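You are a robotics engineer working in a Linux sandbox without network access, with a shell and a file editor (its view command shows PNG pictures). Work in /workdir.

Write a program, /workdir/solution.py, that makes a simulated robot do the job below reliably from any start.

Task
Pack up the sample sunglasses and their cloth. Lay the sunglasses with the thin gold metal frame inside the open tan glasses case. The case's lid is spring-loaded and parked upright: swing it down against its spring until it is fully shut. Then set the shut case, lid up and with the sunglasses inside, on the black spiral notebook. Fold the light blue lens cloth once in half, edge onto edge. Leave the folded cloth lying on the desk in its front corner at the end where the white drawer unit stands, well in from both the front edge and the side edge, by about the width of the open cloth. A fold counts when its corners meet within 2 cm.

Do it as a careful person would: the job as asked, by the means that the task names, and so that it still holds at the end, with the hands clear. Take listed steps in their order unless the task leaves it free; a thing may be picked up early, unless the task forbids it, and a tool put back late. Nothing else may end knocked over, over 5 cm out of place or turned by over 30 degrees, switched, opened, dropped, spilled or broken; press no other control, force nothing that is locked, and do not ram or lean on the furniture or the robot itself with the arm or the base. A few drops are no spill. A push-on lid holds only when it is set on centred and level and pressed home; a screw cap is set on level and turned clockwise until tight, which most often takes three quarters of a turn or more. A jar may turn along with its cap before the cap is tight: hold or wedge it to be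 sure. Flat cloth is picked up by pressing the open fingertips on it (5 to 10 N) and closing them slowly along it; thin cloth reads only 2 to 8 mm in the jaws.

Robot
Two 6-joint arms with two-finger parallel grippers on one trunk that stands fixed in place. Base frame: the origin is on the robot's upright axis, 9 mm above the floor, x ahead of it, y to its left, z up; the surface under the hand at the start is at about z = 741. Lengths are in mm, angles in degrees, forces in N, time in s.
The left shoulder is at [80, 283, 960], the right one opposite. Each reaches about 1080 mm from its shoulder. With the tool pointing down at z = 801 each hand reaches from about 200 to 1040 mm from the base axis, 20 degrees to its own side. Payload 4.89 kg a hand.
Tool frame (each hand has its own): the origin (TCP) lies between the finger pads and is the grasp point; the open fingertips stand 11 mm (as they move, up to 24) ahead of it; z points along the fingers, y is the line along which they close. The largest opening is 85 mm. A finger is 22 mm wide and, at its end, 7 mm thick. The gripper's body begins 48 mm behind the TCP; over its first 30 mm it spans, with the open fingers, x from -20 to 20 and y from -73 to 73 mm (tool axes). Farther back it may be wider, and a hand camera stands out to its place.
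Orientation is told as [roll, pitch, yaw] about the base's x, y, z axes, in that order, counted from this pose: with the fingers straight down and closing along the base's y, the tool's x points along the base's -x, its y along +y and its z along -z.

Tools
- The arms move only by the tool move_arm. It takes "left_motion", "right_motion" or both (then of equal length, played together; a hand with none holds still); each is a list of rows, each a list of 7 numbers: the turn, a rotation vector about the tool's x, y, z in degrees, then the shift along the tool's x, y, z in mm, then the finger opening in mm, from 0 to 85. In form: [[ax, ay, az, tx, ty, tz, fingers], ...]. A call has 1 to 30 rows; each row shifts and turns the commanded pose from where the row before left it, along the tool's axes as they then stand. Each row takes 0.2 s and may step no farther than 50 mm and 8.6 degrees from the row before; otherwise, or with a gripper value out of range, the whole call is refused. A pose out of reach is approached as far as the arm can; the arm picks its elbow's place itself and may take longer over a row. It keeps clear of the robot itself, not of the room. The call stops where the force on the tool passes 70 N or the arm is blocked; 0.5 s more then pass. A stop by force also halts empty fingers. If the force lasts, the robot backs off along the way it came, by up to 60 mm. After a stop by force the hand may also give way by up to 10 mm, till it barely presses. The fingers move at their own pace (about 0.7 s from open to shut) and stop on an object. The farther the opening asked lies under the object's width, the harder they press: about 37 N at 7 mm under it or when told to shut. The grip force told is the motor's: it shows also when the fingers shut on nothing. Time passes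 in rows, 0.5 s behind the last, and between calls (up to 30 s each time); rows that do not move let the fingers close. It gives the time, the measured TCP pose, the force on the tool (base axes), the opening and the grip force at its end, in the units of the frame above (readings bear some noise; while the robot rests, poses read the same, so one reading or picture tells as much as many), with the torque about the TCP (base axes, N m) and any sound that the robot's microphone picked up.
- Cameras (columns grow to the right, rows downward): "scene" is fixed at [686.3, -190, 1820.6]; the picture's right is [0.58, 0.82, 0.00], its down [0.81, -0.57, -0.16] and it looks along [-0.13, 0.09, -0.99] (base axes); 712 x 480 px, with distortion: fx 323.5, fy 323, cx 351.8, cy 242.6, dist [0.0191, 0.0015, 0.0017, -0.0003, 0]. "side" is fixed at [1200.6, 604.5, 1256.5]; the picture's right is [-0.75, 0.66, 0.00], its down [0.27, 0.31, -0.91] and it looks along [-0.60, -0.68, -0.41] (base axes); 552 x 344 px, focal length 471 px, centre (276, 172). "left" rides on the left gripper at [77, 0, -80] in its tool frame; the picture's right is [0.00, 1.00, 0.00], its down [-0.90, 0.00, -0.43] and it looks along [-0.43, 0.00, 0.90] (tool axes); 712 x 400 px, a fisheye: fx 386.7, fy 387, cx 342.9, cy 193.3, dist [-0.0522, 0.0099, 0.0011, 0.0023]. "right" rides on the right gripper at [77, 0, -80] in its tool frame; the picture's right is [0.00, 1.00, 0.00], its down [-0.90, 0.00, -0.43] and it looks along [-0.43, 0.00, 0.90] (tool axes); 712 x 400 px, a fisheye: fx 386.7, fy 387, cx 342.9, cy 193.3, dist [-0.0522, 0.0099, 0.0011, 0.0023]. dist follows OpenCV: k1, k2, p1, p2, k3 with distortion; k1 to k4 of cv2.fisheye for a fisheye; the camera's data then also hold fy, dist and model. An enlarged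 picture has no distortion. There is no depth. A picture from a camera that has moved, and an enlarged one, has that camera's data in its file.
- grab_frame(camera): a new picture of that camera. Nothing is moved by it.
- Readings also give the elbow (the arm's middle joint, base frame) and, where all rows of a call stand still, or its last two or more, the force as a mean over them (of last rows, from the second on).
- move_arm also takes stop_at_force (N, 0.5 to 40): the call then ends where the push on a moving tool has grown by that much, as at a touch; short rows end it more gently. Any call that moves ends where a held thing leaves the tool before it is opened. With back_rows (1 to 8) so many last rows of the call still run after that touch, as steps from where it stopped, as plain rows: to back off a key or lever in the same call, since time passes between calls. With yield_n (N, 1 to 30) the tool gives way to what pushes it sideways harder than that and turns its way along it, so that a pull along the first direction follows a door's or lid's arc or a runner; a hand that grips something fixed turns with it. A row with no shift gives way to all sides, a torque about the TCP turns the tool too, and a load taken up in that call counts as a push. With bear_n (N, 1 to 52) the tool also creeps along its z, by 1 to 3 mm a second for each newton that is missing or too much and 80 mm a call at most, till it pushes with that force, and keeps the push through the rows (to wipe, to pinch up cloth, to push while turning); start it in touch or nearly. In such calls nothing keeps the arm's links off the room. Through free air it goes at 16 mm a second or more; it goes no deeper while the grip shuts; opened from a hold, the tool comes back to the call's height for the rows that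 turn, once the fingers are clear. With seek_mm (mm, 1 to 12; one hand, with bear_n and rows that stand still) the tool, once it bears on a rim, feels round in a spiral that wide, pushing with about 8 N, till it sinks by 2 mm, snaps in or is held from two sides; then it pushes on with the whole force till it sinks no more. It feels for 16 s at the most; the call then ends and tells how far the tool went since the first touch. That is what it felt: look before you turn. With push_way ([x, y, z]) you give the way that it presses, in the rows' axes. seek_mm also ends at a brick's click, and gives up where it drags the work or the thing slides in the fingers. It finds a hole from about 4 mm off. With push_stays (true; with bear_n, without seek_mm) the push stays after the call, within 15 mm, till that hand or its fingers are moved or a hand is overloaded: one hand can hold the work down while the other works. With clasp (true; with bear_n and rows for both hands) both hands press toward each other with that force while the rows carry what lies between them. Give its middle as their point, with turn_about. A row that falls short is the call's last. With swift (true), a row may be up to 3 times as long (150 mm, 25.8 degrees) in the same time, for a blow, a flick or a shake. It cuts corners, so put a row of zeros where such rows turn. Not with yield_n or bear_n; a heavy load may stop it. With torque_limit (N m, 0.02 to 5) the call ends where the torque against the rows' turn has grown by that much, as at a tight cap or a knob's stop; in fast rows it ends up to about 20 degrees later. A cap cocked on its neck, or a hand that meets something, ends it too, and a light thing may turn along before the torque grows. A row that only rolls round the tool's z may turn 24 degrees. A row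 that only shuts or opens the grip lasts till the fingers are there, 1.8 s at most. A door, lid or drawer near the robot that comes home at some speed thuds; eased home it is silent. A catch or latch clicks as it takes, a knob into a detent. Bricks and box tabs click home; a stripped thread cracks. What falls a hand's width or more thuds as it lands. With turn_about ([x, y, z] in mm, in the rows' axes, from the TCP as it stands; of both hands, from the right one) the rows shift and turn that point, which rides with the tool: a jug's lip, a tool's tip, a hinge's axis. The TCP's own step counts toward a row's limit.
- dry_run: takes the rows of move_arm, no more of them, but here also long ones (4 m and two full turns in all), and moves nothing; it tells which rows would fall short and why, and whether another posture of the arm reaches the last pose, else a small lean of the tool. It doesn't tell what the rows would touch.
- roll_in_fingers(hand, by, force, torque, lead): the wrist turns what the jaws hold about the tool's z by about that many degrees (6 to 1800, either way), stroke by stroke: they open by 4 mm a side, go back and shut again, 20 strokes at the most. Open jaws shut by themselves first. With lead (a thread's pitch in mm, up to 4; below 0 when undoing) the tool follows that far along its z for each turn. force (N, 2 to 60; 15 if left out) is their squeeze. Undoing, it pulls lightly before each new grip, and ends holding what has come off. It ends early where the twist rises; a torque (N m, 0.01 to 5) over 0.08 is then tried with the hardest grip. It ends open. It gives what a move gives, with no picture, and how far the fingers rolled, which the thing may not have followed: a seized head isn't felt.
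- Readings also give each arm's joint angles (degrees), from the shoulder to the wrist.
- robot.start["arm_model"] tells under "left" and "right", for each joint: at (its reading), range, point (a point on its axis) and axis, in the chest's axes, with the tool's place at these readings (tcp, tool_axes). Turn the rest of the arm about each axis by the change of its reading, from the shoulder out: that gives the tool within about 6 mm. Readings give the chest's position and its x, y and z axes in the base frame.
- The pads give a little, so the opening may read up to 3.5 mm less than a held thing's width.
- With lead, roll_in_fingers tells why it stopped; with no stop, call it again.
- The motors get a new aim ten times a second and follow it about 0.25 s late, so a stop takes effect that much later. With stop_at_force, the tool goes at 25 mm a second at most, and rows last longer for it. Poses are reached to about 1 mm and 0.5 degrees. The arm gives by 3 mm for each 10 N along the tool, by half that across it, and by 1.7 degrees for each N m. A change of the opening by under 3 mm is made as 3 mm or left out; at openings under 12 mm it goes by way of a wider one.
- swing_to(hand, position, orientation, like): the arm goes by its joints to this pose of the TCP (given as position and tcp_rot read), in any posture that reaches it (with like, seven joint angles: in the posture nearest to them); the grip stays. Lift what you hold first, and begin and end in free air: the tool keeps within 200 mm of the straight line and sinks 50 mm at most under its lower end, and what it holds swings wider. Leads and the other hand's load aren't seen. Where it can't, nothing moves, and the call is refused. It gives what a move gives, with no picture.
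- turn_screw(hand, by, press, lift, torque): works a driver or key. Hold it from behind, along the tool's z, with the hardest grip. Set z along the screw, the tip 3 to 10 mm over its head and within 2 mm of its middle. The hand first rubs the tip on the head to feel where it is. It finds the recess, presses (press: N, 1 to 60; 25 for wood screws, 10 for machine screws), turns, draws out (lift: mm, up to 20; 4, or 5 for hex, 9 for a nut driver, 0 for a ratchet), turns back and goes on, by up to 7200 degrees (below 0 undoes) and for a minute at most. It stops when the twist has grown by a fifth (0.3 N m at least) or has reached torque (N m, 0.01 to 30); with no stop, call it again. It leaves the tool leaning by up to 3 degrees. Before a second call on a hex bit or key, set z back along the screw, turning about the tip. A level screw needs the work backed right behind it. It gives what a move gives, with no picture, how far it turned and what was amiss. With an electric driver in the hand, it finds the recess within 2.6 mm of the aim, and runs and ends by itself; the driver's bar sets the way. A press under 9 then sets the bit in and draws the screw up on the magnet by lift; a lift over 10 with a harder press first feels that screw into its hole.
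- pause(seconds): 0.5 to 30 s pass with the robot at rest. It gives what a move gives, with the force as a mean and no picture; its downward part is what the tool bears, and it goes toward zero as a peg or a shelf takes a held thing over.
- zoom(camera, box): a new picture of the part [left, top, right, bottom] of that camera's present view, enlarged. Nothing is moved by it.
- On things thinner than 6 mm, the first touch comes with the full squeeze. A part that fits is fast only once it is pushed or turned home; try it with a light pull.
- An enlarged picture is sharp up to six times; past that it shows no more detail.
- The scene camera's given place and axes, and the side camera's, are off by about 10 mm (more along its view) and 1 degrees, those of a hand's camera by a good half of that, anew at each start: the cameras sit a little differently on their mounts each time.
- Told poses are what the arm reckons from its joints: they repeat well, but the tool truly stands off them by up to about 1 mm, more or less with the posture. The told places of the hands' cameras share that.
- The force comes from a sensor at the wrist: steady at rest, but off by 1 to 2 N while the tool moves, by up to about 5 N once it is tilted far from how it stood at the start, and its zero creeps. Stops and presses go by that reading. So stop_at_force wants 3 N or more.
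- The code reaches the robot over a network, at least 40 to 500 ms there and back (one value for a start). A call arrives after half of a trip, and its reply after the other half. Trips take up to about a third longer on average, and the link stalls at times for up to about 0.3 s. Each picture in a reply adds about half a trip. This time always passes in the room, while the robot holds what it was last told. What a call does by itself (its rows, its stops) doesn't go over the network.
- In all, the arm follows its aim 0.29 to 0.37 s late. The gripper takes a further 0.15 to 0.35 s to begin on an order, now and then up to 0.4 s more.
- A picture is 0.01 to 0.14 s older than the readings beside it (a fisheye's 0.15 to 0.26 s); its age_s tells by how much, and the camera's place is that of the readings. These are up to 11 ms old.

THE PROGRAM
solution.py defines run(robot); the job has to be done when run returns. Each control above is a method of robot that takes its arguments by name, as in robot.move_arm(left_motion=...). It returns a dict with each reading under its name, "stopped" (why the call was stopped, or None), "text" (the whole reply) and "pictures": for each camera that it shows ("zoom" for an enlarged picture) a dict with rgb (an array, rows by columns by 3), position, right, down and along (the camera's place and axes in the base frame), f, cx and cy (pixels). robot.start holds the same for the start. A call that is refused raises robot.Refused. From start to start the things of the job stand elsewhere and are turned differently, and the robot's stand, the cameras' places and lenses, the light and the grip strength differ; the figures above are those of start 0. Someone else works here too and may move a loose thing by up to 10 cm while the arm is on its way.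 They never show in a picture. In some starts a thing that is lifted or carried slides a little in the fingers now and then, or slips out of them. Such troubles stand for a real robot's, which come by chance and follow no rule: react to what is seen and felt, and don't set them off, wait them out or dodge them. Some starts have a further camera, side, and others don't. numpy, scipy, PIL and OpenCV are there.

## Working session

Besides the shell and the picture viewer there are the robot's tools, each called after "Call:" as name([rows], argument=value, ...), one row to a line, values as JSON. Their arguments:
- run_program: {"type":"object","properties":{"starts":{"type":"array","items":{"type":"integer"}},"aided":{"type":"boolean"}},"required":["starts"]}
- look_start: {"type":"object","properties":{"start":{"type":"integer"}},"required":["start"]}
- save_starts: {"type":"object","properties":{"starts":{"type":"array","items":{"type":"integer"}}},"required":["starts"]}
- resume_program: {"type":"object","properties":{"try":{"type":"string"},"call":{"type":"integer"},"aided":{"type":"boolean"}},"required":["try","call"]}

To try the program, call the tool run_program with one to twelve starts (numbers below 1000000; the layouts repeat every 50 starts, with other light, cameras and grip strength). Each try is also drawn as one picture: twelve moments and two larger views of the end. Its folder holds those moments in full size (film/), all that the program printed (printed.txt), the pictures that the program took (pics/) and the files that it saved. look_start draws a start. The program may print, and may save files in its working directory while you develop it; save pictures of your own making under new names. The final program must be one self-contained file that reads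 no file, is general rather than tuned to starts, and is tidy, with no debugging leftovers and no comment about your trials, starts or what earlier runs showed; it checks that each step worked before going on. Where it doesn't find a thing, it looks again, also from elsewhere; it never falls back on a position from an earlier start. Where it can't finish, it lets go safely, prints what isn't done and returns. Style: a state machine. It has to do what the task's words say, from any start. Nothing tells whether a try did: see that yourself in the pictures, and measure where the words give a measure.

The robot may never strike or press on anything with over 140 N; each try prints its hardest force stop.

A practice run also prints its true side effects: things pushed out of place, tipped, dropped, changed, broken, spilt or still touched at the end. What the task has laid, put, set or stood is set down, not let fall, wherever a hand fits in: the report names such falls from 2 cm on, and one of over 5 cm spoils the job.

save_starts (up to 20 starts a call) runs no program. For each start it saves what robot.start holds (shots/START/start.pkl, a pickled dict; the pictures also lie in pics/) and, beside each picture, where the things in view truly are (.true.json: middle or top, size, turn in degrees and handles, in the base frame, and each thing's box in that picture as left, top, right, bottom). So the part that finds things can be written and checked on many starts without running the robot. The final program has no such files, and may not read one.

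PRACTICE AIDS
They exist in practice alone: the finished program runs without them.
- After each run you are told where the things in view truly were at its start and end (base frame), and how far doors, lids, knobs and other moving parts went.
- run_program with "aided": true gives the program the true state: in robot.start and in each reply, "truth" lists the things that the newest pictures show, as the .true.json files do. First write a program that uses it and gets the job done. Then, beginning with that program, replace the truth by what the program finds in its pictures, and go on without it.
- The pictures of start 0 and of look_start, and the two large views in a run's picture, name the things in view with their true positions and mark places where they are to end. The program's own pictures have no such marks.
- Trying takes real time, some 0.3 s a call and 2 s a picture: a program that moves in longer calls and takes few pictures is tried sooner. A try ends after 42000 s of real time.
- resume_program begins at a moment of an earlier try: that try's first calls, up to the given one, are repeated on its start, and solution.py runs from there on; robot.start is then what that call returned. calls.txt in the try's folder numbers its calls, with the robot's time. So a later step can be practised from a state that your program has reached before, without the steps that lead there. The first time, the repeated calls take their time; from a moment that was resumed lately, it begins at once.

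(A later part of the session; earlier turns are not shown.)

```bash
cd /workdir && cat src/10_geometry.py src/30_motion.py
```

```text
import itertools
from collections import Counter, namedtuple

import cv2
import numpy as np
from scipy.ndimage import maximum_filter1d
from scipy.optimize import least_squares
from scipy.spatial.transform import Rotation

UP = np.array([0.0, 0.0, 1.0])
TOOL_DOWN = np.diag([-1.0, 1.0, -1.0])
CAMERA_AT = np.array([77.0, 0.0, -80.0])
CAMERA_AIM = np.array([-0.292, 0.0, 0.956])


def wrap(angle, period=360.0):
    return (angle + period / 2) % period - period / 2


def apart(first, second):
    return np.linalg.norm(first[:2] - second[:2])


def heading(yaw):
    return np.array([np.cos(np.radians(yaw)), np.sin(np.radians(yaw)), 0.0])


def turn(vector):
    return Rotation.from_rotvec(vector, degrees=True).as_matrix()


# A pose is [x, y, z, roll, pitch, yaw] of a TCP; its yaw is not wrapped, so it tells how the wrist is wound.

def tool_axes(angles):
    return Rotation.from_euler("xyz", angles, degrees=True).as_matrix() @ TOOL_DOWN


def pose_with(point, angles, in_tool=(0, 0, 0)):
    """The pose that brings a point of the tool to a point of the room."""
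    return np.array([*(point - tool_axes(angles) @ in_tool), *angles], float)


def shifted(pose, by):
    return pose + [*by, 0, 0, 0]


def backed(pose, distance):
    return shifted(pose, -distance * tool_axes(pose[3:])[:, 2])


def at_height(pose, z):
    return shifted(pose, UP * (z - pose[2]))


def from_tool(pose, points):
    return points @ tool_axes(pose[3:]).T + pose[:3]


def into_tool(pose, points):
    return (points - pose[:3]) @ tool_axes(pose[3:])


def between(start, end, step, swing):
    """Poses along a straight move, no more than step mm and swing degrees apart."""
    change = end - start
    count = max(1, np.ceil(np.linalg.norm(change[:3]) / step), np.ceil(np.linalg.norm(change[3:]) / swing))
    return list(np.linspace(start, end, int(count) + 1)[1:])


def eye_pose(point, distance, yaw=0.0, slant=0.0):
    """The pose from which a hand's camera has a point in the free middle of its picture."""
    return pose_with(point, (0, 17 - slant, yaw), CAMERA_AT + distance * CAMERA_AIM)


def tip_ahead(opening):
    """How far the fingertips stand ahead of the TCP at this opening."""
    return float(np.interp(opening, [0, 20, 40, 55, 70, 85], [23.1, 23.4, 21.6, 19.0, 15.4, 10.2]))


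def finger_hull(opening, side, margin=0.0):
    """Corner points of one finger with its links, in the tool frame."""
    tip, inner = tip_ahead(opening) + margin, opening / 2 - margin
    sections = [(tip, 11, inner, opening / 2 + 7), (tip - 38, 11, inner, opening / 2 + 14)]
    links = [(tip - 40, 14, inner, opening / 2 + 24), (-55, 20, inner - 8, opening / 2 + 35), (-90, 20, 0, 73)]
    return [np.array([[sx * (x + margin), side * y, z] for z, x, y0, y1 in part for sx in (-1, 1)
                      for y in (y0, y1 + margin)]) for part in (sections, links)]


class View:
    """A picture from a hand camera, with the camera's place corrected for how it sits on its mount."""

    def __init__(self, picture, pose, opening, mount):
        self.picture, self.pose = picture, pose
        self.rgb = np.asarray(picture["rgb"], np.float32)
        self.soft = cv2.GaussianBlur(self.rgb, (0, 0), 1.0)
        self.focal = np.array([picture["f"], picture.get("fy", picture["f"])])
        self.centre = np.array([picture["cx"], picture["cy"]])
        self.angles = np.linspace(0, 1.5, 300)
        k = picture["dist"]
        self.radii = self.angles * np.polyval([k[3], k[2], k[1], k[0], 1], self.angles ** 2)
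        self.remount(mount)
        self.clear = np.ones(self.rgb.shape[:2], np.float32)
        for side in (-1, 1):
            for part in finger_hull(opening, side, 3 if mount.any() else 9):
                self.hide(from_tool(pose, part))

    def hide(self, body):
        """Leaves out the part of the picture that a body covers."""
        self.clear = cv2.fillConvexPoly(self.clear.copy(), cv2.convexHull(self.project(body).astype(np.int32)), 0)

    def remount(self, mount):
        told = np.column_stack([self.picture[name] for name in ("right", "down", "along")])
        tool = tool_axes(self.pose[3:])
        self.position = self.picture["position"] + tool @ mount[:3]
        self.axes = turn(tool @ mount[3:]) @ told

    def project(self, points):
        local = (points - self.position) @ self.axes
        across = np.hypot(local[..., 0], local[..., 1]) + 1e-9
        radius = np.interp(np.arctan2(across, local[..., 2]), self.angles, self.radii)
        return self.centre + self.focal * local[..., :2] * (radius / across)[..., None]

    def onto(self, pixels, z):
        """Where the rays through these pixels meet the level z."""
        flat = (pixels - self.centre) / self.focal
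        radius = np.linalg.norm(flat, axis=-1, keepdims=True) + 1e-9
        angle = np.interp(radius, self.radii, self.angles)
        rays = np.concatenate([flat / radius * np.sin(angle), np.cos(angle)], -1) @ self.axes.T
        return self.position + rays * (z - self.position[2]) / np.minimum(rays[..., 2:], -1e-3)

    def sample(self, image, points):
        """The image's values at a 2-D array of points, and which of these are in sight."""
        pixels = self.project(points).astype(np.float32)
        values = cv2.remap(image, pixels, None, cv2.INTER_LINEAR, borderMode=cv2.BORDER_REPLICATE)
        return values, cv2.remap(self.clear, pixels, None, cv2.INTER_LINEAR) > 0.99


def level_grid(centre, z, half, cell):
    """Points of a level square; along a row x grows, down a column y."""
    steps = np.arange(-round(half / cell), round(half / cell) + 1) * cell
    x, y = np.meshgrid(centre[0] + steps, centre[1] + steps)
    return np.dstack([x, y, np.full(x.shape, z, float)])


def grain_matches(first, second, centre, z, reach):
    """Pixels of two views that show the same spots of the desk top."""
    grid, half = level_grid(centre, z, 330, 1.0), 20
    plans, usable = [], []
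    for view in (first, second):
        plan, seen = view.sample(np.log(view.rgb[..., :2].sum(-1) + 30), grid)
        grain = cv2.GaussianBlur(plan, (0, 0), 1.3) - cv2.GaussianBlur(plan, (0, 0), 6)
        plans.append(np.tanh(grain / 0.06))
        usable.append(cv2.erode(seen.astype(np.uint8), np.ones((2 * half + 13,) * 2), borderValue=0))
    both = usable[0] & usable[1]
    edge = half + reach
    both[:edge], both[-edge - 1:], both[:, :edge], both[:, -edge - 1:] = 0, 0, 0, 0
    corners = cv2.goodFeaturesToTrack(plans[0], 400, 0.005, 14, mask=both, blockSize=15)
    here, there = [], []
    for column, row in [] if corners is None else corners[:, 0].astype(int):
        patch = plans[0][row - half:row + half + 1, column - half:column + half + 1]
        area = plans[1][row - edge:row + edge + 1, column - edge:column + edge + 1]
        likeness = cv2.matchTemplate(area, patch, cv2.TM_CCOEFF_NORMED)
        _, best, _, (u, v) = cv2.minMaxLoc(likeness)
        if best > 0.6 and 0 < u < 2 * reach and 0 < v < 2 * reach:
            shift = [at - reach + (c - a) / (2 * (2 * best - a - c) + 1e-9)
                     for at, (a, _, c) in ((u, likeness[v, u - 1:u + 2]), (v, likeness[v - 1:v + 2, u]))]
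            here.append(grid[row, column])
            there.append(grid[row, column] + [*shift, 0])
    return first.project(np.reshape(here, (-1, 3))), second.project(np.reshape(there, (-1, 3)))


def calibrate(views, centre, z, z_doubt):
    """The camera's mount error and the desk's height that make these views of the desk agree.

    Also tells on how many spots they agree."""
    guess = np.array([0, 0, 0, 0, 0, 0, z], float)
    doubt = np.array([4, 4, 5, 0.5, 0.5, 0.5, z_doubt])
    state, agreeing = guess.copy(), 0

    def gaps(trial):
        for view in views:
            view.remount(trial[:6])
        return np.concatenate([(a.onto(p, trial[6]) - b.onto(q, trial[6]))[:, :2] for a, b, p, q in pairs])

    for reach, scales in ((36, (6, 2, 0.8)), (8, (1.0, 0.4))):
        pairs = [(a, b, *grain_matches(a, b, centre, state[6], reach)) for a, b in itertools.combinations(views, 2)]
        for scale in scales:
            state = least_squares(lambda trial: np.append(gaps(trial), 0.5 * scale * (trial - guess) / doubt),
                                  state, loss="cauchy", f_scale=scale, x_scale=doubt).x
        agreeing = int((np.linalg.norm(gaps(state), axis=1) < 1.0).sum())
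    return state[:6], state[6], agreeing
class Stuck(Exception):
    """The job cannot go on."""


class Hand:
    """One arm with its gripper and camera."""

    def __init__(self, robot, name):
        self.robot, self.name = robot, name
        self.mount = np.zeros(6)
        self.heard_click = False
        self.read(robot.start)
        self.asked = min(85.0, self.opening)

    def read(self, reply, yaw=0.0):
        self.pose = np.array([*reply[f"{self.name}_position"], *reply[f"{self.name}_tcp_rot"]], float)
        self.pose[5] = yaw + wrap(self.pose[5] - yaw)
        self.opening = reply[f"{self.name}_opening"]
        self.squeeze = reply[f"{self.name}_finger_force"]

    def steps(self, way, step, swing=7):
        poses = [self.pose]
        for pose in way:
            poses += between(poses[-1], pose, step, swing)
        return poses

    def rows(self, poses):
        return [[*map(float, Rotation.from_matrix(tool_axes(a[3:]).T @ tool_axes(b[3:])).as_rotvec(degrees=True)),
                 *map(float, into_tool(a, b[:3])), self.asked] for a, b in zip(poses, poses[1:])]

    def send(self, rows, yaw, **options):
        reply = self.robot.move_arm(**{f"{self.name}_motion": rows}, **options)
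        self.read(reply, yaw)
        self.heard_click |= "click" in reply["text"]
        return not reply["stopped"]

    def reaches(self, *way):
        """Whether the arm can take all these poses."""
        lead = self.steps(way[:1], 500, 60)
        picks = np.linspace(0, len(way) - 1, min(len(way), 22)).round().astype(int)
        reply = self.robot.dry_run(**{f"{self.name}_motion": self.rows(lead + [way[pick] for pick in picks[1:]])})
        return "fall short" not in reply["text"]

    def move(self, *way, step=40, opening=None, rest=0, **options):
        """Goes through these poses; False if something stopped it."""
        self.asked = self.asked if opening is None else float(opening)
        poses = self.steps(way, step) + [way[-1]] * rest
        legs = (poses[first:first + 31] for first in range(0, len(poses) - 1, 30))
        return all(self.send(self.rows(leg), (leg[0][5] + leg[-1][5]) / 2, **options) for leg in legs)

    def feel(self, *way, force=3, step=2):
        """Creeps through these poses; True if it touched something on the way."""
        return not self.move(*way, step=step, stop_at_force=force)

    def grip(self, *openings, **options):
        self.asked = float(openings[-1])
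        rows = [[0.0] * 6 + [float(opening)] for opening in openings + openings[-1:] * 3]
        self.send(rows, self.pose[5], **options)

    def is_at(self, pose):
        return np.linalg.norm(self.pose[:3] - pose[:3]) < 4 and np.abs(self.pose[3:] - pose[3:]).max() < 3

    def holds(self, width):
        return (self.squeeze > 2 or self.opening > self.asked + 1.5) and width[0] < self.opening < width[1]

    def look(self):
        picture = self.robot.grab_frame(camera=self.name)["pictures"][self.name]
        return View(picture, self.pose, self.opening, self.mount)
```

```bash
cd /workdir && cat src/50_job.py
```

```text
GLASSES_WIDTH, CASE_WIDTH, CLOTH_THICKNESS = (10, 46), (71, 82), 0.6
LID_OPENING, LATCHED_TOP = 40, 42
CLOTH_INSET = 1.22 * CLOTH_SIZE
STEPS = {"glasses": "lay the sunglasses in the case", "lid": "shut the lid", "case": "set the case on the notebook",
         "cloth": "fold the cloth and leave it in the desk's corner"}
LOOKOUTS = {"left": [(410, 340), (410, 90), (410, 590), (620, 340), (620, 90), (620, 590)],
            "right": [(420, -190), (420, -400), (620, -190), (420, 20)]}


def unmoved(now, before, tolerance):
    return now is not None and apart(now.centre, before.centre) < tolerance and abs(wrap(now.yaw - before.yaw, 180)) < 12


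def find_open_case(view, near, reach):
    return find(view, OPEN_CASE, near, reach)


class Job:
    """The state machine. Each state is a method that does or checks one step and returns the next state."""

    VISITS = 14

    def __init__(self, robot):
        self.left, self.right = Hand(robot, "left"), Hand(robot, "right")
        self.desk = 750.0
        self.desk_felt = False
        self.surveys = {}
        self.glasses = self.case = self.lid = self.notebook = self.cloth = self.cloth_place = None
        self.frame = self.hold = self.grasp = None
        self.tried_ends = []
        self.edge_curled = False
        self.nudges = self.missed_pinches = self.fold_pulls = self.fold_gap = 0
        self.done = set()

    def run(self):
        state, visits = self.survey, Counter()
        while state:
            visits[state] += 1
            if visits[state] > self.VISITS:
                raise Stuck(f"no progress at '{state.__name__}'")
            state = state()

    # Moving about and looking

    def on_desk(self, point):
        return np.array([point[0], point[1], self.desk])

    def scene(self):
        return Scene(self.case, self.lid, self.notebook)

    def travel(self, hand, goal, opening=85):
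        """Goes to a pose by a way above everything on the desk."""
        start, end = (at_height(pose, max(pose[2], self.desk + 150)) for pose in (hand.pose, goal))
        risen = hand.is_at(start) or hand.move(start, step=25)
        if not (risen and hand.move(end, goal, opening=opening, rest=1)):
            raise Stuck(f"the {hand.name} arm is blocked")
        if not hand.is_at(goal):
            hand.move(goal, rest=1)

    def view_of(self, hand, point, distance=300, yaw=0, slant=0):
        self.travel(hand, eye_pose(point, distance, yaw, slant))
        return hand.look()

    def park(self, hand):
        side = 1 if hand is self.left else -1
        self.travel(hand, np.array([480, 400 * side, self.desk + 300, 0, 0, 0]))

    def locate(self, hand, name, last, finder):
        """Looks for a thing where it last was, then all over the desk; gives it and a view from straight above."""
        places = [(self.on_desk(last.centre), 320)] if last else []
        for place, distance in places + [(self.on_desk(place), 440) for place in LOOKOUTS[hand.name]]:
            view = self.view_of(hand, place, distance)
            spot = finder(view, place, 0.7 * distance)
            if spot and (distance > 320 or apart(spot.centre, place) > 40):
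                place = self.on_desk(spot.centre)
                view = self.view_of(hand, place, 320)
                spot = finder(view, place, 150)
            if spot:
                return spot, view
        raise Stuck(f"no picture shows the {name}")

    def note_desk_height(self, z):
        """Takes over a height felt by touch, and corrects the cameras by it."""
        self.desk, self.desk_felt = z, True
        for hand in (self.left, self.right):
            hand.mount = calibrate(self.surveys[hand], LOOKOUTS[hand.name][0], z, 0.01)[0]
        self.case, self.notebook, self.glasses = (spot._replace(centre=self.on_desk(spot.centre))
                                                  for spot in (self.case, self.notebook, self.glasses))

    # States: getting to know the desk

    def survey(self):
        """Finds how the hand cameras sit, how high the desk is, and roughly where the things are."""
        heights = []
        for hand in (self.right, self.left):
            middle = self.on_desk(LOOKOUTS[hand.name][0])
            views = self.surveys.setdefault(hand, [])
            aim = middle + [60 + 10 * len(views), 0, 0]
            views += [self.view_of(hand, aim, 340, 70, 27), self.view_of(hand, aim, 320, -70, 17),
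                      self.view_of(hand, middle, 520)]
            mount, height, agreeing = calibrate(views, middle, self.desk, 12)
            if agreeing < 50:
                return self.survey
            hand.mount = mount
            heights.append(height)
            if hand is self.right:
                self.park(hand)
        self.desk = float(np.mean(heights))
        overview = self.left.look()
        self.glasses, self.case, self.notebook = (find(overview, shape, self.on_desk(middle), 450)
                                                  for shape in (GLASSES, OPEN_CASE, NOTEBOOK))
        self.notebook = self.notebook or self.locate(self.left, NOTEBOOK.name, None, self.find_notebook)[0]
        return self.check_open_case

    # States: the sunglasses

    def check_open_case(self):
        """Looks into the case: are the sunglasses lying wholly inside?"""
        self.case, view = self.locate(self.left, OPEN_CASE.name, self.case, find_open_case)
        self.lid, proof = lid_angle(view, lining_tone(view), self.case)
        if proof < 0.3:
            self.case = None
            return self.check_open_case
        self.done.discard("glasses")
        self.frame = find_gold_frame(view, self.case.centre, 60) if self.hold else None
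        if self.frame is None or (np.abs(local_to(self.case, self.frame.centre)[:2]) > (60, 32)).any():
            return self.take_glasses
        beyond = (np.abs(local_to(self.case, self.frame.points)[:, :2]) - CASE_OPENING).max()
        if beyond < min(self.nudges - 3.5, 1.5):
            self.done.add("glasses")
            return self.shut_lid
        self.nudges += 1
        if abs(wrap(self.frame.yaw - self.case.yaw, 180)) > 30 or self.nudges % 5 == 0:
            return self.take_glasses
        return self.nudge_glasses if overhang(self.frame, self.case)[0] > 3 else self.centre_glasses

    def centre_glasses(self):
        """Rests the fingertips on the sunglasses and draws them clear of the walls, where the lid would pinch them."""
        hand = self.left
        offset = self.case.centre - self.frame.centre
        point = placed(np.minimum(local_to(self.case, self.frame.centre), (60, 15, 0)), self.case)
        touch = pose_with(point + UP * 12, (0, 0, facing_lid(self.case)), UP * tip_ahead(NUDGE_OPENING))
        self.travel(hand, shifted(touch, UP * 50), NUDGE_OPENING)
        if hand.feel(touch):
            goal = hand.pose + [*offset, 0, 0, wrap(self.case.yaw - self.frame.yaw, 180)]
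            hand.move(hand.pose, hand.pose, goal, step=2, bear_n=2)
        return self.check_open_case

    def nudge_glasses(self):
        """Eases the part of the sunglasses that rests on the rim into the case."""
        hand = self.left
        ways = (nudging_way(self.frame, self.case, lean) for lean in (35, 24))
        way = next((way for way in ways if hand.reaches(*way)), None)
        if way is None:
            return self.take_glasses
        self.travel(hand, way[0], NUDGE_OPENING)
        hand.feel(*way[1:], force=4, step=3)
        return self.check_open_case

    def find_glasses(self, view, near, reach):
        """The sunglasses by their lenses; near where they left the fingers, also by their frame alone."""
        spot = find(view, GLASSES, near, reach)
        if spot is None and self.hold:
            frame = find_gold_frame(view, self.on_desk(self.glasses.centre), 100)
            return frame and Spot(frame.centre, frame.yaw, 0)
        return spot

    def carrying_way(self, start, laying, grasp):
        load = into_tool(grasp, placed(GLASSES_BODY, self.glasses))
        ways = carrying_ways(start, backed(laying, 36), load, self.scene())
        return next((way for way in ways if self.left.reaches(*way)), None)

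    def choose_hold(self):
        for hold in glasses_holds(self.glasses, self.scene(), self.tried_ends):
            grasp = glasses_grasp(self.glasses, hold)
            laying = laying_pose(grasp, self.glasses, hold, self.case)
            if (self.left.reaches(*approach(backed(grasp, -8), 125)) and self.left.reaches(*approach(laying, 125))
                    and self.carrying_way(lifting_way(grasp, self.glasses, self.scene())[-1], laying, grasp)):
                return hold
        raise Stuck("the sunglasses are out of reach")

    def take_glasses(self):
        hand = self.left
        self.glasses, _ = self.locate(hand, GLASSES.name, self.glasses, self.find_glasses)
        self.hold = self.choose_hold()
        for stage in (0, 1):
            above = approach(glasses_grasp(self.glasses, self.hold), 125)[stage]
            if stage == 0:
                self.travel(hand, above, GLASSES_OPENING)
            elif hand.feel(at_height(above, hand.pose[2]), above, above, force=6, step=10):
                return self.check_open_case
            if self.glasses.score:
                seen = find(hand.look(), GLASSES, self.glasses.centre, 40)
                if not unmoved(seen, self.glasses, 15):
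                    return self.check_open_case
                self.glasses = seen
        grasp = glasses_grasp(self.glasses, self.hold)
        hand.move(backed(grasp, 40), step=10)
        self.tried_ends.append(heading(grasp[5]) * self.hold.lens)
        touched = hand.feel(above_walls(backed(grasp, -12), self.case))
        tip = lowest_tip(hand.pose, GLASSES_OPENING) - self.desk
        if tip > CASE_RIM + 8:
            hand.move(backed(grasp, 40), step=10)
            return self.check_open_case
        if touched and not self.desk_felt and abs(tip) < 6:
            self.note_desk_height(self.desk + tip)
            grasp, tip = glasses_grasp(self.glasses, self.hold), 0
        hand.move(above_walls(backed(grasp, tip if touched else 0), self.case), step=5)
        hand.grip(42, 42, 32)
        while hand.squeeze < 7 and hand.asked > GLASSES_WIDTH[0] + 4:
            hand.grip(hand.asked - 4)
        self.grasp = hand.pose
        if hand.holds(GLASSES_WIDTH):
            hand.move(*lifting_way(self.grasp, self.glasses, self.scene()), step=8, rest=1)
        if not hand.holds(GLASSES_WIDTH):
            return self.free_left_hand
        self.tried_ends = []
        return self.lay_glasses

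    def free_left_hand(self):
        """Opens the fingers a little and draws them back from the sunglasses."""
        hand = self.left
        self.glasses = self.glasses._replace(centre=from_tool(hand.pose, into_tool(self.grasp, self.glasses.centre)))
        hand.grip(min(hand.opening + 10, 85))
        hand.move(backed(hand.pose, 35), step=6)
        hand.move(backed(hand.pose, 50), step=20)
        return self.check_open_case

    def lay_glasses(self):
        """Carries the sunglasses over the case, checks both there, and lowers them to its floor."""
        hand = self.left
        way = self.carrying_way(hand.pose, laying_pose(self.grasp, self.glasses, self.hold, self.case), self.grasp)
        if way is None:
            hand.feel(at_height(hand.pose, self.desk))
            return self.free_left_hand
        arrived = hand.move(*way, rest=1)
        if not hand.holds(GLASSES_WIDTH):
            return self.free_left_hand
        if not arrived:
            return self.lay_glasses
        view = hand.look()
        view.hide(from_tool(hand.pose, into_tool(self.grasp, placed(GLASSES_BODY, self.glasses))))
        case = self.track_case(view)
        if case is None:
            return self.find_case_again
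        self.case = case
        laying = laying_pose(self.grasp, self.glasses, self.hold, self.case)
        hand.move(backed(laying, 32), step=10)
        hand.feel(backed(laying, -8))
        return self.free_left_hand

    def track_case(self, view):
        return track(view, *map(np.vstack, zip(edges_of(OPEN_CASE), lid_edges(self.lid))), self.case)

    def find_case_again(self):
        """Looks for the case with the sunglasses in the hand."""
        hand = self.left
        load = into_tool(self.grasp, placed(GLASSES_BODY, self.glasses))
        for aside in (170, -170):
            place = self.case.centre + heading(hand.pose[5] + 90) * aside
            self.travel(hand, eye_pose(place, 290, hand.pose[5]), opening=None)
            view = hand.look()
            view.hide(from_tool(hand.pose, load))
            case = find(view, OPEN_CASE, self.case.centre, 160)
            if case and case.score > 0.62:
                self.case = case
                return self.lay_glasses
        raise Stuck("no picture shows the open case")

    # States: the case

    def shut_lid(self):
        """Bears lightly on the lid's top edge, so that the case stays put, and draws it over until it falls shut."""
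        hand = self.left

        def on_lid(angle):
            return pose_with(lid_contact(self.case, angle), (0, 0, facing_lid(self.case)), UP * tip_ahead(LID_OPENING))

        self.travel(hand, shifted(on_lid(self.lid), UP * 30), LID_OPENING)
        case = self.track_case(hand.look())
        if case is None:
            return self.check_open_case
        self.case = case
        hand.move(shifted(on_lid(self.lid), UP * 14), step=10)
        if not hand.feel(shifted(on_lid(self.lid), -UP * 8)):
            return self.check_open_case
        hand.heard_click = False
        offset = UP * (hand.pose - on_lid(self.lid))[2]
        arc = [shifted(on_lid(angle), offset) for angle in [self.lid] * 2 + list(np.linspace(self.lid, 40, 26))]
        hand.move(*arc, bear_n=5)
        rest_of_way = [at_height(pose, min(pose[2], hand.pose[2])) for pose in map(on_lid, (32, 24, 16))]
        touched = hand.feel(*rest_of_way, at_height(on_lid(16), on_lid(0)[2] - 9), force=8, step=3)
        return self.press_lid_home if touched else self.check_open_case

    def press_lid_home(self):
        """Presses on the lowered lid, harder each time, until its catch has taken."""
        hand = self.left
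        for force in (0, 16, 24, 32):
            if force:
                hand.move(hand.pose, rest=8, bear_n=force)
            hand.move(shifted(hand.pose, UP * (8 + force / 2)), step=4)
            hand.feel(shifted(hand.pose, -UP * 40))
            gap = lowest_tip(hand.pose, LID_OPENING) - self.desk - LATCHED_TOP
            if gap > 9:
                break
            if hand.heard_click or (self.desk_felt and gap < 1):
                self.done.add("lid")
                return self.check_shut_case
        raise Stuck("the lid does not go home")

    def find_shut_case(self, view, near, reach):
        """The shut case, on the desk or on the notebook."""
        spots = [find(view, SHUT_CASE, near + UP * raised, reach) for raised in (0, NOTEBOOK_TOP)]
        fitting = [spot for spot, raised in zip(spots, (False, True))
                   if spot and (np.abs(local_to(self.notebook, spot.centre)[:2]) < (105, 78)).all() == raised]
        return max(fitting, key=lambda spot: spot.score, default=None)

    def find_notebook(self, view, near, reach):
        """The notebook, also with the shut case on it."""
        case = find(view, SHUT_CASE, near + UP * NOTEBOOK_TOP, reach)
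        if case:
            view.hide(placed(CASE_BODY, case))
        return find(view, NOTEBOOK, near, reach)

    def check_shut_case(self):
        """Looks at the notebook and the shut case: does the one stand wholly on the other?"""
        self.notebook, _ = self.locate(self.left, NOTEBOOK.name, self.notebook, self.find_notebook)
        self.case, _ = self.locate(self.left, SHUT_CASE.name, self.case, self.find_shut_case)
        foot = local_to(self.notebook, placed(SHUT_CASE.outlines[0], self.case))
        if (np.abs(foot[:, :2]) < (110, 82)).all():
            self.done.add("case")
            self.park(self.left)
            return None if "cloth" in self.done else self.find_corner
        self.done.discard("case")
        return self.take_case

    def take_case(self):
        hand = self.left
        yaw = wrap(self.case.yaw, 180)
        leans = [(roll, pitch, yaw) for roll in (0, 6, -6) for pitch in (0, 12, 24, -12)]
        angles = next((lean for lean in leans if hand.reaches(*approach(case_grasp(self.case, lean), 130))), None)
        if angles is None:
            raise Stuck("the case is out of reach")
        self.travel(self.right, eye_pose(self.notebook.centre, 500, 90, 42))
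        self.travel(hand, backed(case_grasp(self.case, angles), 140))
        for height in (55, 40):
            seen = find(hand.look(), SHUT_CASE, self.case.centre, 30)
            if not unmoved(seen, self.case, 15):
                return self.check_shut_case
            self.case = seen
            hand.move(backed(case_grasp(self.case, angles), height), step=20, rest=1)
        self.grasp = case_grasp(self.case, angles)
        if hand.feel(self.grasp, force=5, step=3) and not hand.is_at(self.grasp):
            return self.check_shut_case
        hand.grip(81, 68)
        if hand.holds(CASE_WIDTH):
            hand.move(at_height(hand.pose, self.desk + CASE_GRIPPED_AT + NOTEBOOK_TOP + 17), step=8, rest=1)
        return self.set_case if hand.holds(CASE_WIDTH) else self.release_case

    def set_case(self):
        """Carries the case over the notebook, has the other hand's camera confirm that, and lowers it."""
        hand = self.left
        for _ in range(3):
            over = self.notebook.centre + UP * (CASE_GRIPPED_AT + NOTEBOOK_TOP + 17)
            yaws = sorted((wrap(self.notebook.yaw), wrap(self.notebook.yaw + 180)), key=lambda yaw: abs(yaw - 15))
            goals = [pose_with(over, (0, self.grasp[4], yaw)) for yaw in yaws]
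            hand.move(next((goal for goal in goals if hand.reaches(goal)), goals[0]), step=20, rest=1)
            if not hand.holds(CASE_WIDTH):
                return self.release_case
            view = self.right.look()
            view.hide(from_tool(hand.pose, into_tool(self.grasp, placed(CASE_BODY, self.case))))
            view.hide(from_tool(hand.pose, hand_body(hand.opening)))
            notebook = find(view, NOTEBOOK._replace(enough=0.35), self.notebook.centre, 130)
            if notebook is None or unmoved(notebook, self.notebook, 20):
                break
            self.notebook = notebook
        hand.feel(shifted(hand.pose, -UP * 36), force=6)
        return self.release_case

    def release_case(self):
        hand = self.left
        self.case = self.case._replace(centre=hand.pose[:3])
        hand.grip(85)
        hand.move(backed(hand.pose, 45), step=8)
        return self.check_shut_case
```

```bash
cd /workdir && cat src/60_cloth.py.txt src/40_planning.py
```

```text
    # States: the cloth

    def find_corner(self):
        """Finds the desk's corner, and from it the place for the folded cloth."""
        for place in LOOKOUTS["right"]:
            view = self.view_of(self.right, self.on_desk(place) - [30, 60, 0], 500)
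            corner = find_desk_corner(view, self.desk)
            if corner:
                self.cloth_place = placed(np.array([CLOTH_INSET, CLOTH_INSET, 0]), corner)
                self.cloth = find_cloth(view, self.cloth_place, 250)
                return self.check_cloth
        raise Stuck("no picture shows the desk's corner")

    def check_cloth(self):
        """Looks at the cloth from above: is it in its place, and does its one edge lie on the other?"""
        self.cloth, view = self.locate(self.right, "lens cloth", self.cloth, find_cloth)
        if apart(self.cloth.centre, self.cloth_place) > 55:
            return self.slide_cloth
        if self.cloth.size[0] > CLOTH_SIZE - 20:
            return self.pinch_cloth
        if self.cloth.size[0] < CLOTH_SIZE / 2 - 8 or len(self.cloth.points) < 0.78 * self.cloth.size.prod():
            raise Stuck("the cloth is rumpled")
        self.fold_gap = fold_gap(view, self.cloth)
        if abs(self.fold_gap) < 17:
            return self.check_corners
        if self.fold_pulls == 2:
            raise Stuck(f"the cloth's corners stay {abs(self.fold_gap):.0f} mm apart")
        return self.even_out_fold

    def press_on_cloth(self, x, y):
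        """Sets the open fingertips on the cloth, either side of a point of it."""
        touch = pose_with(placed(np.array([x, y, 0]), self.cloth), (0, 0, self.cloth.yaw), UP * tip_ahead(85))
        self.travel(self.right, shifted(touch, UP * 50))
        self.right.feel(shifted(touch, -UP * 10))

    def slide_cloth(self):
        hand = self.right
        self.press_on_cloth(0, 0)
        if lowest_tip(hand.pose, 85) < self.desk + 8:
            hand.move(hand.pose, hand.pose, shifted(hand.pose, self.cloth_place - self.cloth.centre), step=5, bear_n=5)
        return self.check_cloth

    def pinch_cloth(self):
        """Pinches up the middle of the open cloth's near edge."""
        hand, cloth = self.right, self.cloth
        inset = PINCH_DEPTH + min(2 * self.missed_pinches, 6) - PINCH_OPENING / 2
        self.travel(hand, over_cloth(cloth, inset - cloth.size[0] / 2, 45), PINCH_OPENING)
        if not self.edge_curled:
            seen = track(hand.look(), CLOTH_OUTLINE, outward(CLOTH_OUTLINE), Spot(cloth.centre, cloth.yaw, 1))
            if seen is None:
                return self.check_cloth
            self.cloth = cloth = cloth._replace(centre=seen.centre, yaw=seen.yaw, size=(CLOTH_SIZE, CLOTH_SIZE))
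        x = cloth.size[0] / 2 - CLOTH_SIZE + inset
        hand.move(over_cloth(cloth, x, 12), step=12)
        hand.feel(over_cloth(cloth, x, -10))
        hand.grip(PINCH_OPENING, PINCH_OPENING, 21, 17, 13, 0, 0, bear_n=7)
        hand.move(over_cloth(cloth, x, 6), step=6)
        if hand.opening < CLOTH_THICKNESS:
            self.missed_pinches += 1
            return self.release_cloth
        return self.fold_cloth

    def fold_cloth(self):
        """Draws the pinched cloth out flat and lays the pinched edge on the far one."""
        hand, cloth = self.right, self.cloth
        start = min(local_to(cloth, self.cloth_place)[0] - 0.67 * CLOTH_SIZE, local_to(cloth, hand.pose[:3])[0])
        if hand.move(over_cloth(cloth, start, 6), step=6):
            hand.move(*folding_arc(cloth, start, FOLD_SPAN - 10 * self.edge_curled))
        self.edge_curled = True
        return self.release_cloth

    def even_out_fold(self):
        """Takes the upper layer's edge, just clear of the lower layer, and moves it by what the fold is off."""
        hand, cloth = self.right, self.cloth
        x = cloth.size[0] / 2 - max(self.fold_gap, 0) - PINCH_DEPTH
        self.travel(hand, over_cloth(cloth, x, 25), PINCH_OPENING)
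        hand.feel(over_cloth(cloth, x, -10))
        hand.move(shifted(hand.pose, UP))
        hand.grip(17, 0)
        hand.move(over_cloth(cloth, x, 8), step=6)
        if hand.opening > CLOTH_THICKNESS:
            hand.move(*folding_arc(cloth, x, self.fold_gap + 5)[7:], step=8)
        self.fold_pulls += 1
        self.release_cloth()
        return self.press_crease

    def press_crease(self):
        self.cloth, _ = self.locate(self.right, "lens cloth", self.cloth, find_cloth)
        self.press_on_cloth(12 - self.cloth.size[0] / 2, 0)
        return self.check_cloth

    def release_cloth(self):
        self.right.grip(14)
        self.right.move(backed(self.right.pose, 40), step=8)
        return self.check_cloth

    def check_corners(self):
        """Looks across the folded cloth at a slant, and presses down a corner that stands up."""
        view = self.view_of(self.right, self.cloth.centre, 300, self.cloth.yaw, 50)
        seen = find_cloth(view, self.cloth.centre, 60)
        if seen is None:
            return self.check_cloth
        x, y, _ = local_to(self.cloth, seen.points).T
        edge = self.cloth.size[0] / 2
        for side in (-1, 1):
            if ((x > edge + 10) & (side * y > 55)).any():
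                self.press_on_cloth(edge, 20 * side)
                return self.check_cloth
        self.done.add("cloth")
        self.park(self.right)
        return self.check_shut_case

    def let_go(self):
        """Sets down whatever a hand still holds and takes both hands clear."""
        for hand in (self.left, self.right):
            if hand.holds((CLOTH_THICKNESS, 85)):
                hand.feel(at_height(hand.pose, self.desk), force=4, step=4)
                hand.grip(min(85, hand.opening + 12))
            hand.move(at_height(hand.pose, max(hand.pose[2], self.desk + 200)), step=15)


def run(robot):
    job = Job(robot)
    try:
        job.run()
    except (Stuck, robot.Refused) as reason:
        undone = "; ".join(words for step, words in STEPS.items() if step not in job.done)
        print(f"Stopped because {reason}. Not done: {undone or 'the last check'}.")
        job.let_go()
GLASSES_BODY = np.vstack([rounded_box(141, 36, 10, z, 15) for z in (0, 23)])
GLASSES_OPENING, NUDGE_OPENING = 54, 60
CASE_BODY = np.vstack([rounded_box(172, 82, 10, z, 15) for z in (0, 46)])
CASE_FLOOR, CASE_RIM, CASE_GRIPPED_AT, CASE_TOP, NOTEBOOK_TOP = 3, 22, 24.5, 44, 13
CASE_WALLS, CASE_OPENING = rounded_box(164, 74, 12, CASE_RIM, 3), np.array([80, 35])
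PINCH_OPENING, PINCH_DEPTH, FOLD_SPAN = 25, 18, 116
FINGERTIPS = UP * tip_ahead(PINCH_OPENING)

Scene = namedtuple("Scene", "case lid notebook")
Hold = namedtuple("Hold", "yaw roll pitch lens away")


def hand_body(opening):
    """Points over the outside of the gripper and its camera, in the tool frame."""
    tip, half = tip_ahead(opening), opening / 2
    sections = [(tip, 11, half + 7), (tip - 19, 11, half + 11), (tip - 38, 14, half + 22), (-35, 18, half + 28),
                (-55, 20, half + 33), (-78, 20, min(half + 38, 73)), (-100, 40, 60), (-130, 45, 45)]
    fingers = [(sx * x, sy * y, z) for z, x, y in sections for sx in (-1, 1)
               for sy in ((-1, 1) if z > -48 else (-1, -0.6, -0.2, 0.2, 0.6, 1))]
    return np.array(fingers + list(itertools.product((50, 78, 105), (-22, 0, 22), (-72, -105))))


def lowest_tip(pose, opening):
    return min(from_tool(pose, finger_hull(opening, side)[0])[:, 2].min() for side in (-1, 1))


def box_gap(points, low, high):
    outside = np.maximum(np.subtract(low, points), np.subtract(points, high))
    return (np.linalg.norm(np.maximum(outside, 0), axis=1) + np.minimum(outside.max(1), 0)).min()


def lid_gap(points, scene):
    shut = (local_to(scene.case, points) - HINGE) @ lid_axes(scene.lid) + HINGE
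    return box_gap(shut, (-84, -39, CASE_RIM), (84, 39, CASE_TOP))


def low_gap(points, scene):
    return min(box_gap(local_to(scene.case, points), (-84, -39, -30), (84, 39, CASE_RIM)),
               box_gap(local_to(scene.notebook, points), (-105, -78, -30), (105, 78, NOTEBOOK_TOP)))


def approach(pose, height):
    """The way down to a pose: upright at first, then along the fingers."""
    near = backed(pose, 40)
    return [shifted(near, UP * (height - 40)), near, pose]


def glasses_grasp(glasses, hold):
    """The pose that takes the sunglasses across one lens, with the fingertips just off their support."""
    yaw = hold.yaw + wrap(glasses.yaw - hold.yaw, 180)
    pose = pose_with(glasses.centre + UP * 16 + heading(yaw) * 29 * hold.lens, (hold.roll, hold.pitch, yaw), (0, 0, 12))
    clearance = 0.7 if not glasses.score else 2.5 if hold.roll or hold.pitch else 5
    return backed(pose, glasses.centre[2] + clearance - lowest_tip(pose, 35))


def laying_pose(grasp, glasses, hold, case):
    """The pose that puts the held sunglasses on the case's floor, with the hand leaning away from the lid."""
    yaw = wrap(case.yaw + (180 if hold.away < 0 else 0) - wrap(glasses.yaw - grasp[5], 180))
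    angles = (hold.away * np.clip(hold.away * hold.roll, 10, 13), hold.pitch, yaw)
    return pose_with(case.centre + UP * (CASE_FLOOR + 16), angles, into_tool(grasp, glasses.centre + UP * 16))


def above_walls(pose, case):
    """The pose, drawn back so far that the jaws pass over the walls of the case."""
    walls = into_tool(pose, placed(CASE_WALLS, case))
    return backed(pose, max([0] + [tip_ahead(2 * abs(y) - 14) + 1 - z for x, y, z in walls
                                   if abs(x) < 14 and abs(y) < GLASSES_OPENING / 2 + 7]))


def glasses_holds(glasses, scene, tried_ends):
    """The ways to hold the sunglasses: the roomiest and most upright first, an end already tried later."""
    body, costs = hand_body(GLASSES_OPENING), {}
    yaws = wrap(glasses.yaw), wrap(glasses.yaw + 180)
    for yaw, lean, pitch, lens, away in itertools.product(yaws, (0, 10, 16, 22), (0, -12, 12), (-1, 1), (-1, 1)):
        hold = Hold(yaw, lean * away, pitch, lens, away)
        grasp = glasses_grasp(glasses, hold)
        swept = np.vstack([from_tool(pose, body) for pose in approach(grasp, 70) + [backed(grasp, 20)]])
        cramped = max(0, 14 - lid_gap(swept, scene)) + max(0, 3 - low_gap(swept, scene)) / 2
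        cramped += max(0, 80 - apart(glasses.centre + heading(yaw) * 29 * lens, scene.case.centre)) / 5
        wound = max(abs(yaw), abs(laying_pose(grasp, glasses, hold, scene.case)[5]))
        repeats = sum(end @ heading(yaw) * lens > 0 for end in tried_ends)
        costs[hold] = cramped + 8 * repeats + (lean / 8) ** 2 + (pitch / 8) ** 2 + 0.7 * lens + (wound / 105) ** 4
    return sorted(costs, key=costs.get)


def lifting_way(grasp, glasses, scene):
    """The way up from a grasp; sunglasses close behind the lid are first drawn out from under it."""
    body = placed(GLASSES_BODY, glasses)
    column = np.vstack([body + UP * rise for rise in range(0, 110, 10)])

    def cost(shift):
        cramped = max(0, 10 - lid_gap(column + shift, scene)) + max(0, -low_gap(body + shift, scene)) / 2
        return 10 * cramped + np.linalg.norm(shift)

    if local_to(scene.case, glasses.centre)[1] < HINGE[1] or not cost(np.zeros(3)):
        return [shifted(grasp, UP * 36)]
    aside = min((heading(scene.case.yaw + angle) * reach for angle in range(0, 181, 30) for reach in range(5, 60, 5)), key=cost)
    return [shifted(grasp, aside + UP * rise) for rise in (3, 3, 36)]


def carrying_ways(start, end, load, scene):
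    """Ways between two poses that pass the lid: round it if they can, else over it. Low, short ones come first."""
    body = np.vstack([hand_body(35), load])
    middle = load.mean(0)
    margin = np.clip(min(lid_gap(from_tool(pose, body), scene) for pose in (start, end)) - 1, 3, 9)
    ends = [np.append(from_tool(pose, middle), pose[3:]) for pose in (start, end)]
    turned = np.append(ends[0][:3], end[3:])

    def beside(x, y):
        return shifted(ends[1], turn(UP * scene.case.yaw) @ [x, y, 0])

    firsts = [[], [turned], [shifted(stop, (70, 0, 0)) for stop in (ends[0], turned)]]
    lasts = [[]] + [[beside(x, -60)] for x in (0, -170, 170)]
    detours = [first + last for first in firsts for last in lasts]
    detours += [[beside(x, 125), beside(x, -15)] for x in (-175, 175, -215, 215)]
    ways = []
    for detour in detours:
        stops = [ends[0], *detour, ends[1]]
        poses = [start] + [pose_with(stop[:3], stop[3:], middle)
                           for a, b in zip(stops, stops[1:]) for stop in between(a, b, 15, 6)]
        rises = [next(rise for rise in itertools.count(0, 10) if lid_gap(points + UP * rise, scene) > margin)
                 for points in (from_tool(pose, body) for pose in poses)]
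        rises = maximum_filter1d([rise and rise + 10 for rise in rises], 5)
        way = [shifted(pose, UP * rise) for pose, rise in zip(poses, rises)] + [end]
        ways.append((len(poses) + rises.sum() / 12, len(ways), way))
    return [way for _, _, way in sorted(ways)]


def overhang(frame, case):
    """How far a frame reaches out of the case's opening; where, and which way, in the case's frame."""
    points = local_to(case, frame.points)
    sides = np.array([(1, 0, 0), (-1, 0, 0), (0, -1, 0)])
    beyond = points @ sides.T - CASE_OPENING[[0, 0, 1]]
    side = beyond.max(0).argmax()
    return beyond.max(), points[beyond[:, side] > beyond.max() - 4].mean(0) + 2 * sides[side], sides[side]


def facing_lid(case):
    """The hand's yaw that sets both fingers in a row along the case."""
    yaw = wrap(case.yaw + 90)
    return yaw if abs(yaw) < 130 else wrap(yaw, 180)


def nudging_way(frame, case, lean):
    """The way on which the pad of the lower finger of a leaning hand lifts an overhanging frame inwards."""
    beyond, point, outwards = overhang(frame, case)
    yaw = facing_lid(case) if outwards[0] else wrap(case.yaw, 180)
    finger = np.sign(outwards @ heading(yaw + 90 - case.yaw))
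    edge = np.array([point[0], min(point[1], 18), CASE_RIM]) - beyond * outwards
    stops = [(beyond + 14, 45), (beyond + 14, -3), (7, -3), (0, 9), (-12, 13), (-7, 45)]
    return [pose_with(placed(edge + out * outwards + up * UP, case), (-lean * finger, 0, yaw),
                      (0, finger * NUDGE_OPENING / 2, tip_ahead(NUDGE_OPENING))) for out, up in stops]


def lid_contact(case, angle):
    """The point on the lid's top edge that the fingertips bear on, with the lid at this angle."""
    crest = np.array([0, -70, 13]) @ lid_axes(angle).T + HINGE + UP * 8
    return placed(crest, case)


def case_grasp(case, angles):
    yaw = angles[2] + wrap(case.yaw - angles[2], 180)
    return pose_with(case.centre + UP * CASE_GRIPPED_AT, (*angles[:2], yaw))


def over_cloth(cloth, x, z, roll=0):
    """The pose with the fingertips over the cloth's middle line, closing along it."""
    return pose_with(placed(np.array([x, 0, z]), cloth), (roll, 0, cloth.yaw + 90), FINGERTIPS)


def folding_arc(cloth, start, span):
    """The arc on which a pinched edge is laid over, with the hand coming to lean that way."""
    return [over_cloth(cloth, start + span * (1 - np.cos(angle)) / 2, 1 + 55 * np.sin(angle) + 3.8 * angle,
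                       min(45, 17.2 * angle)) for angle in np.linspace(0.2, np.pi, 22)]
```

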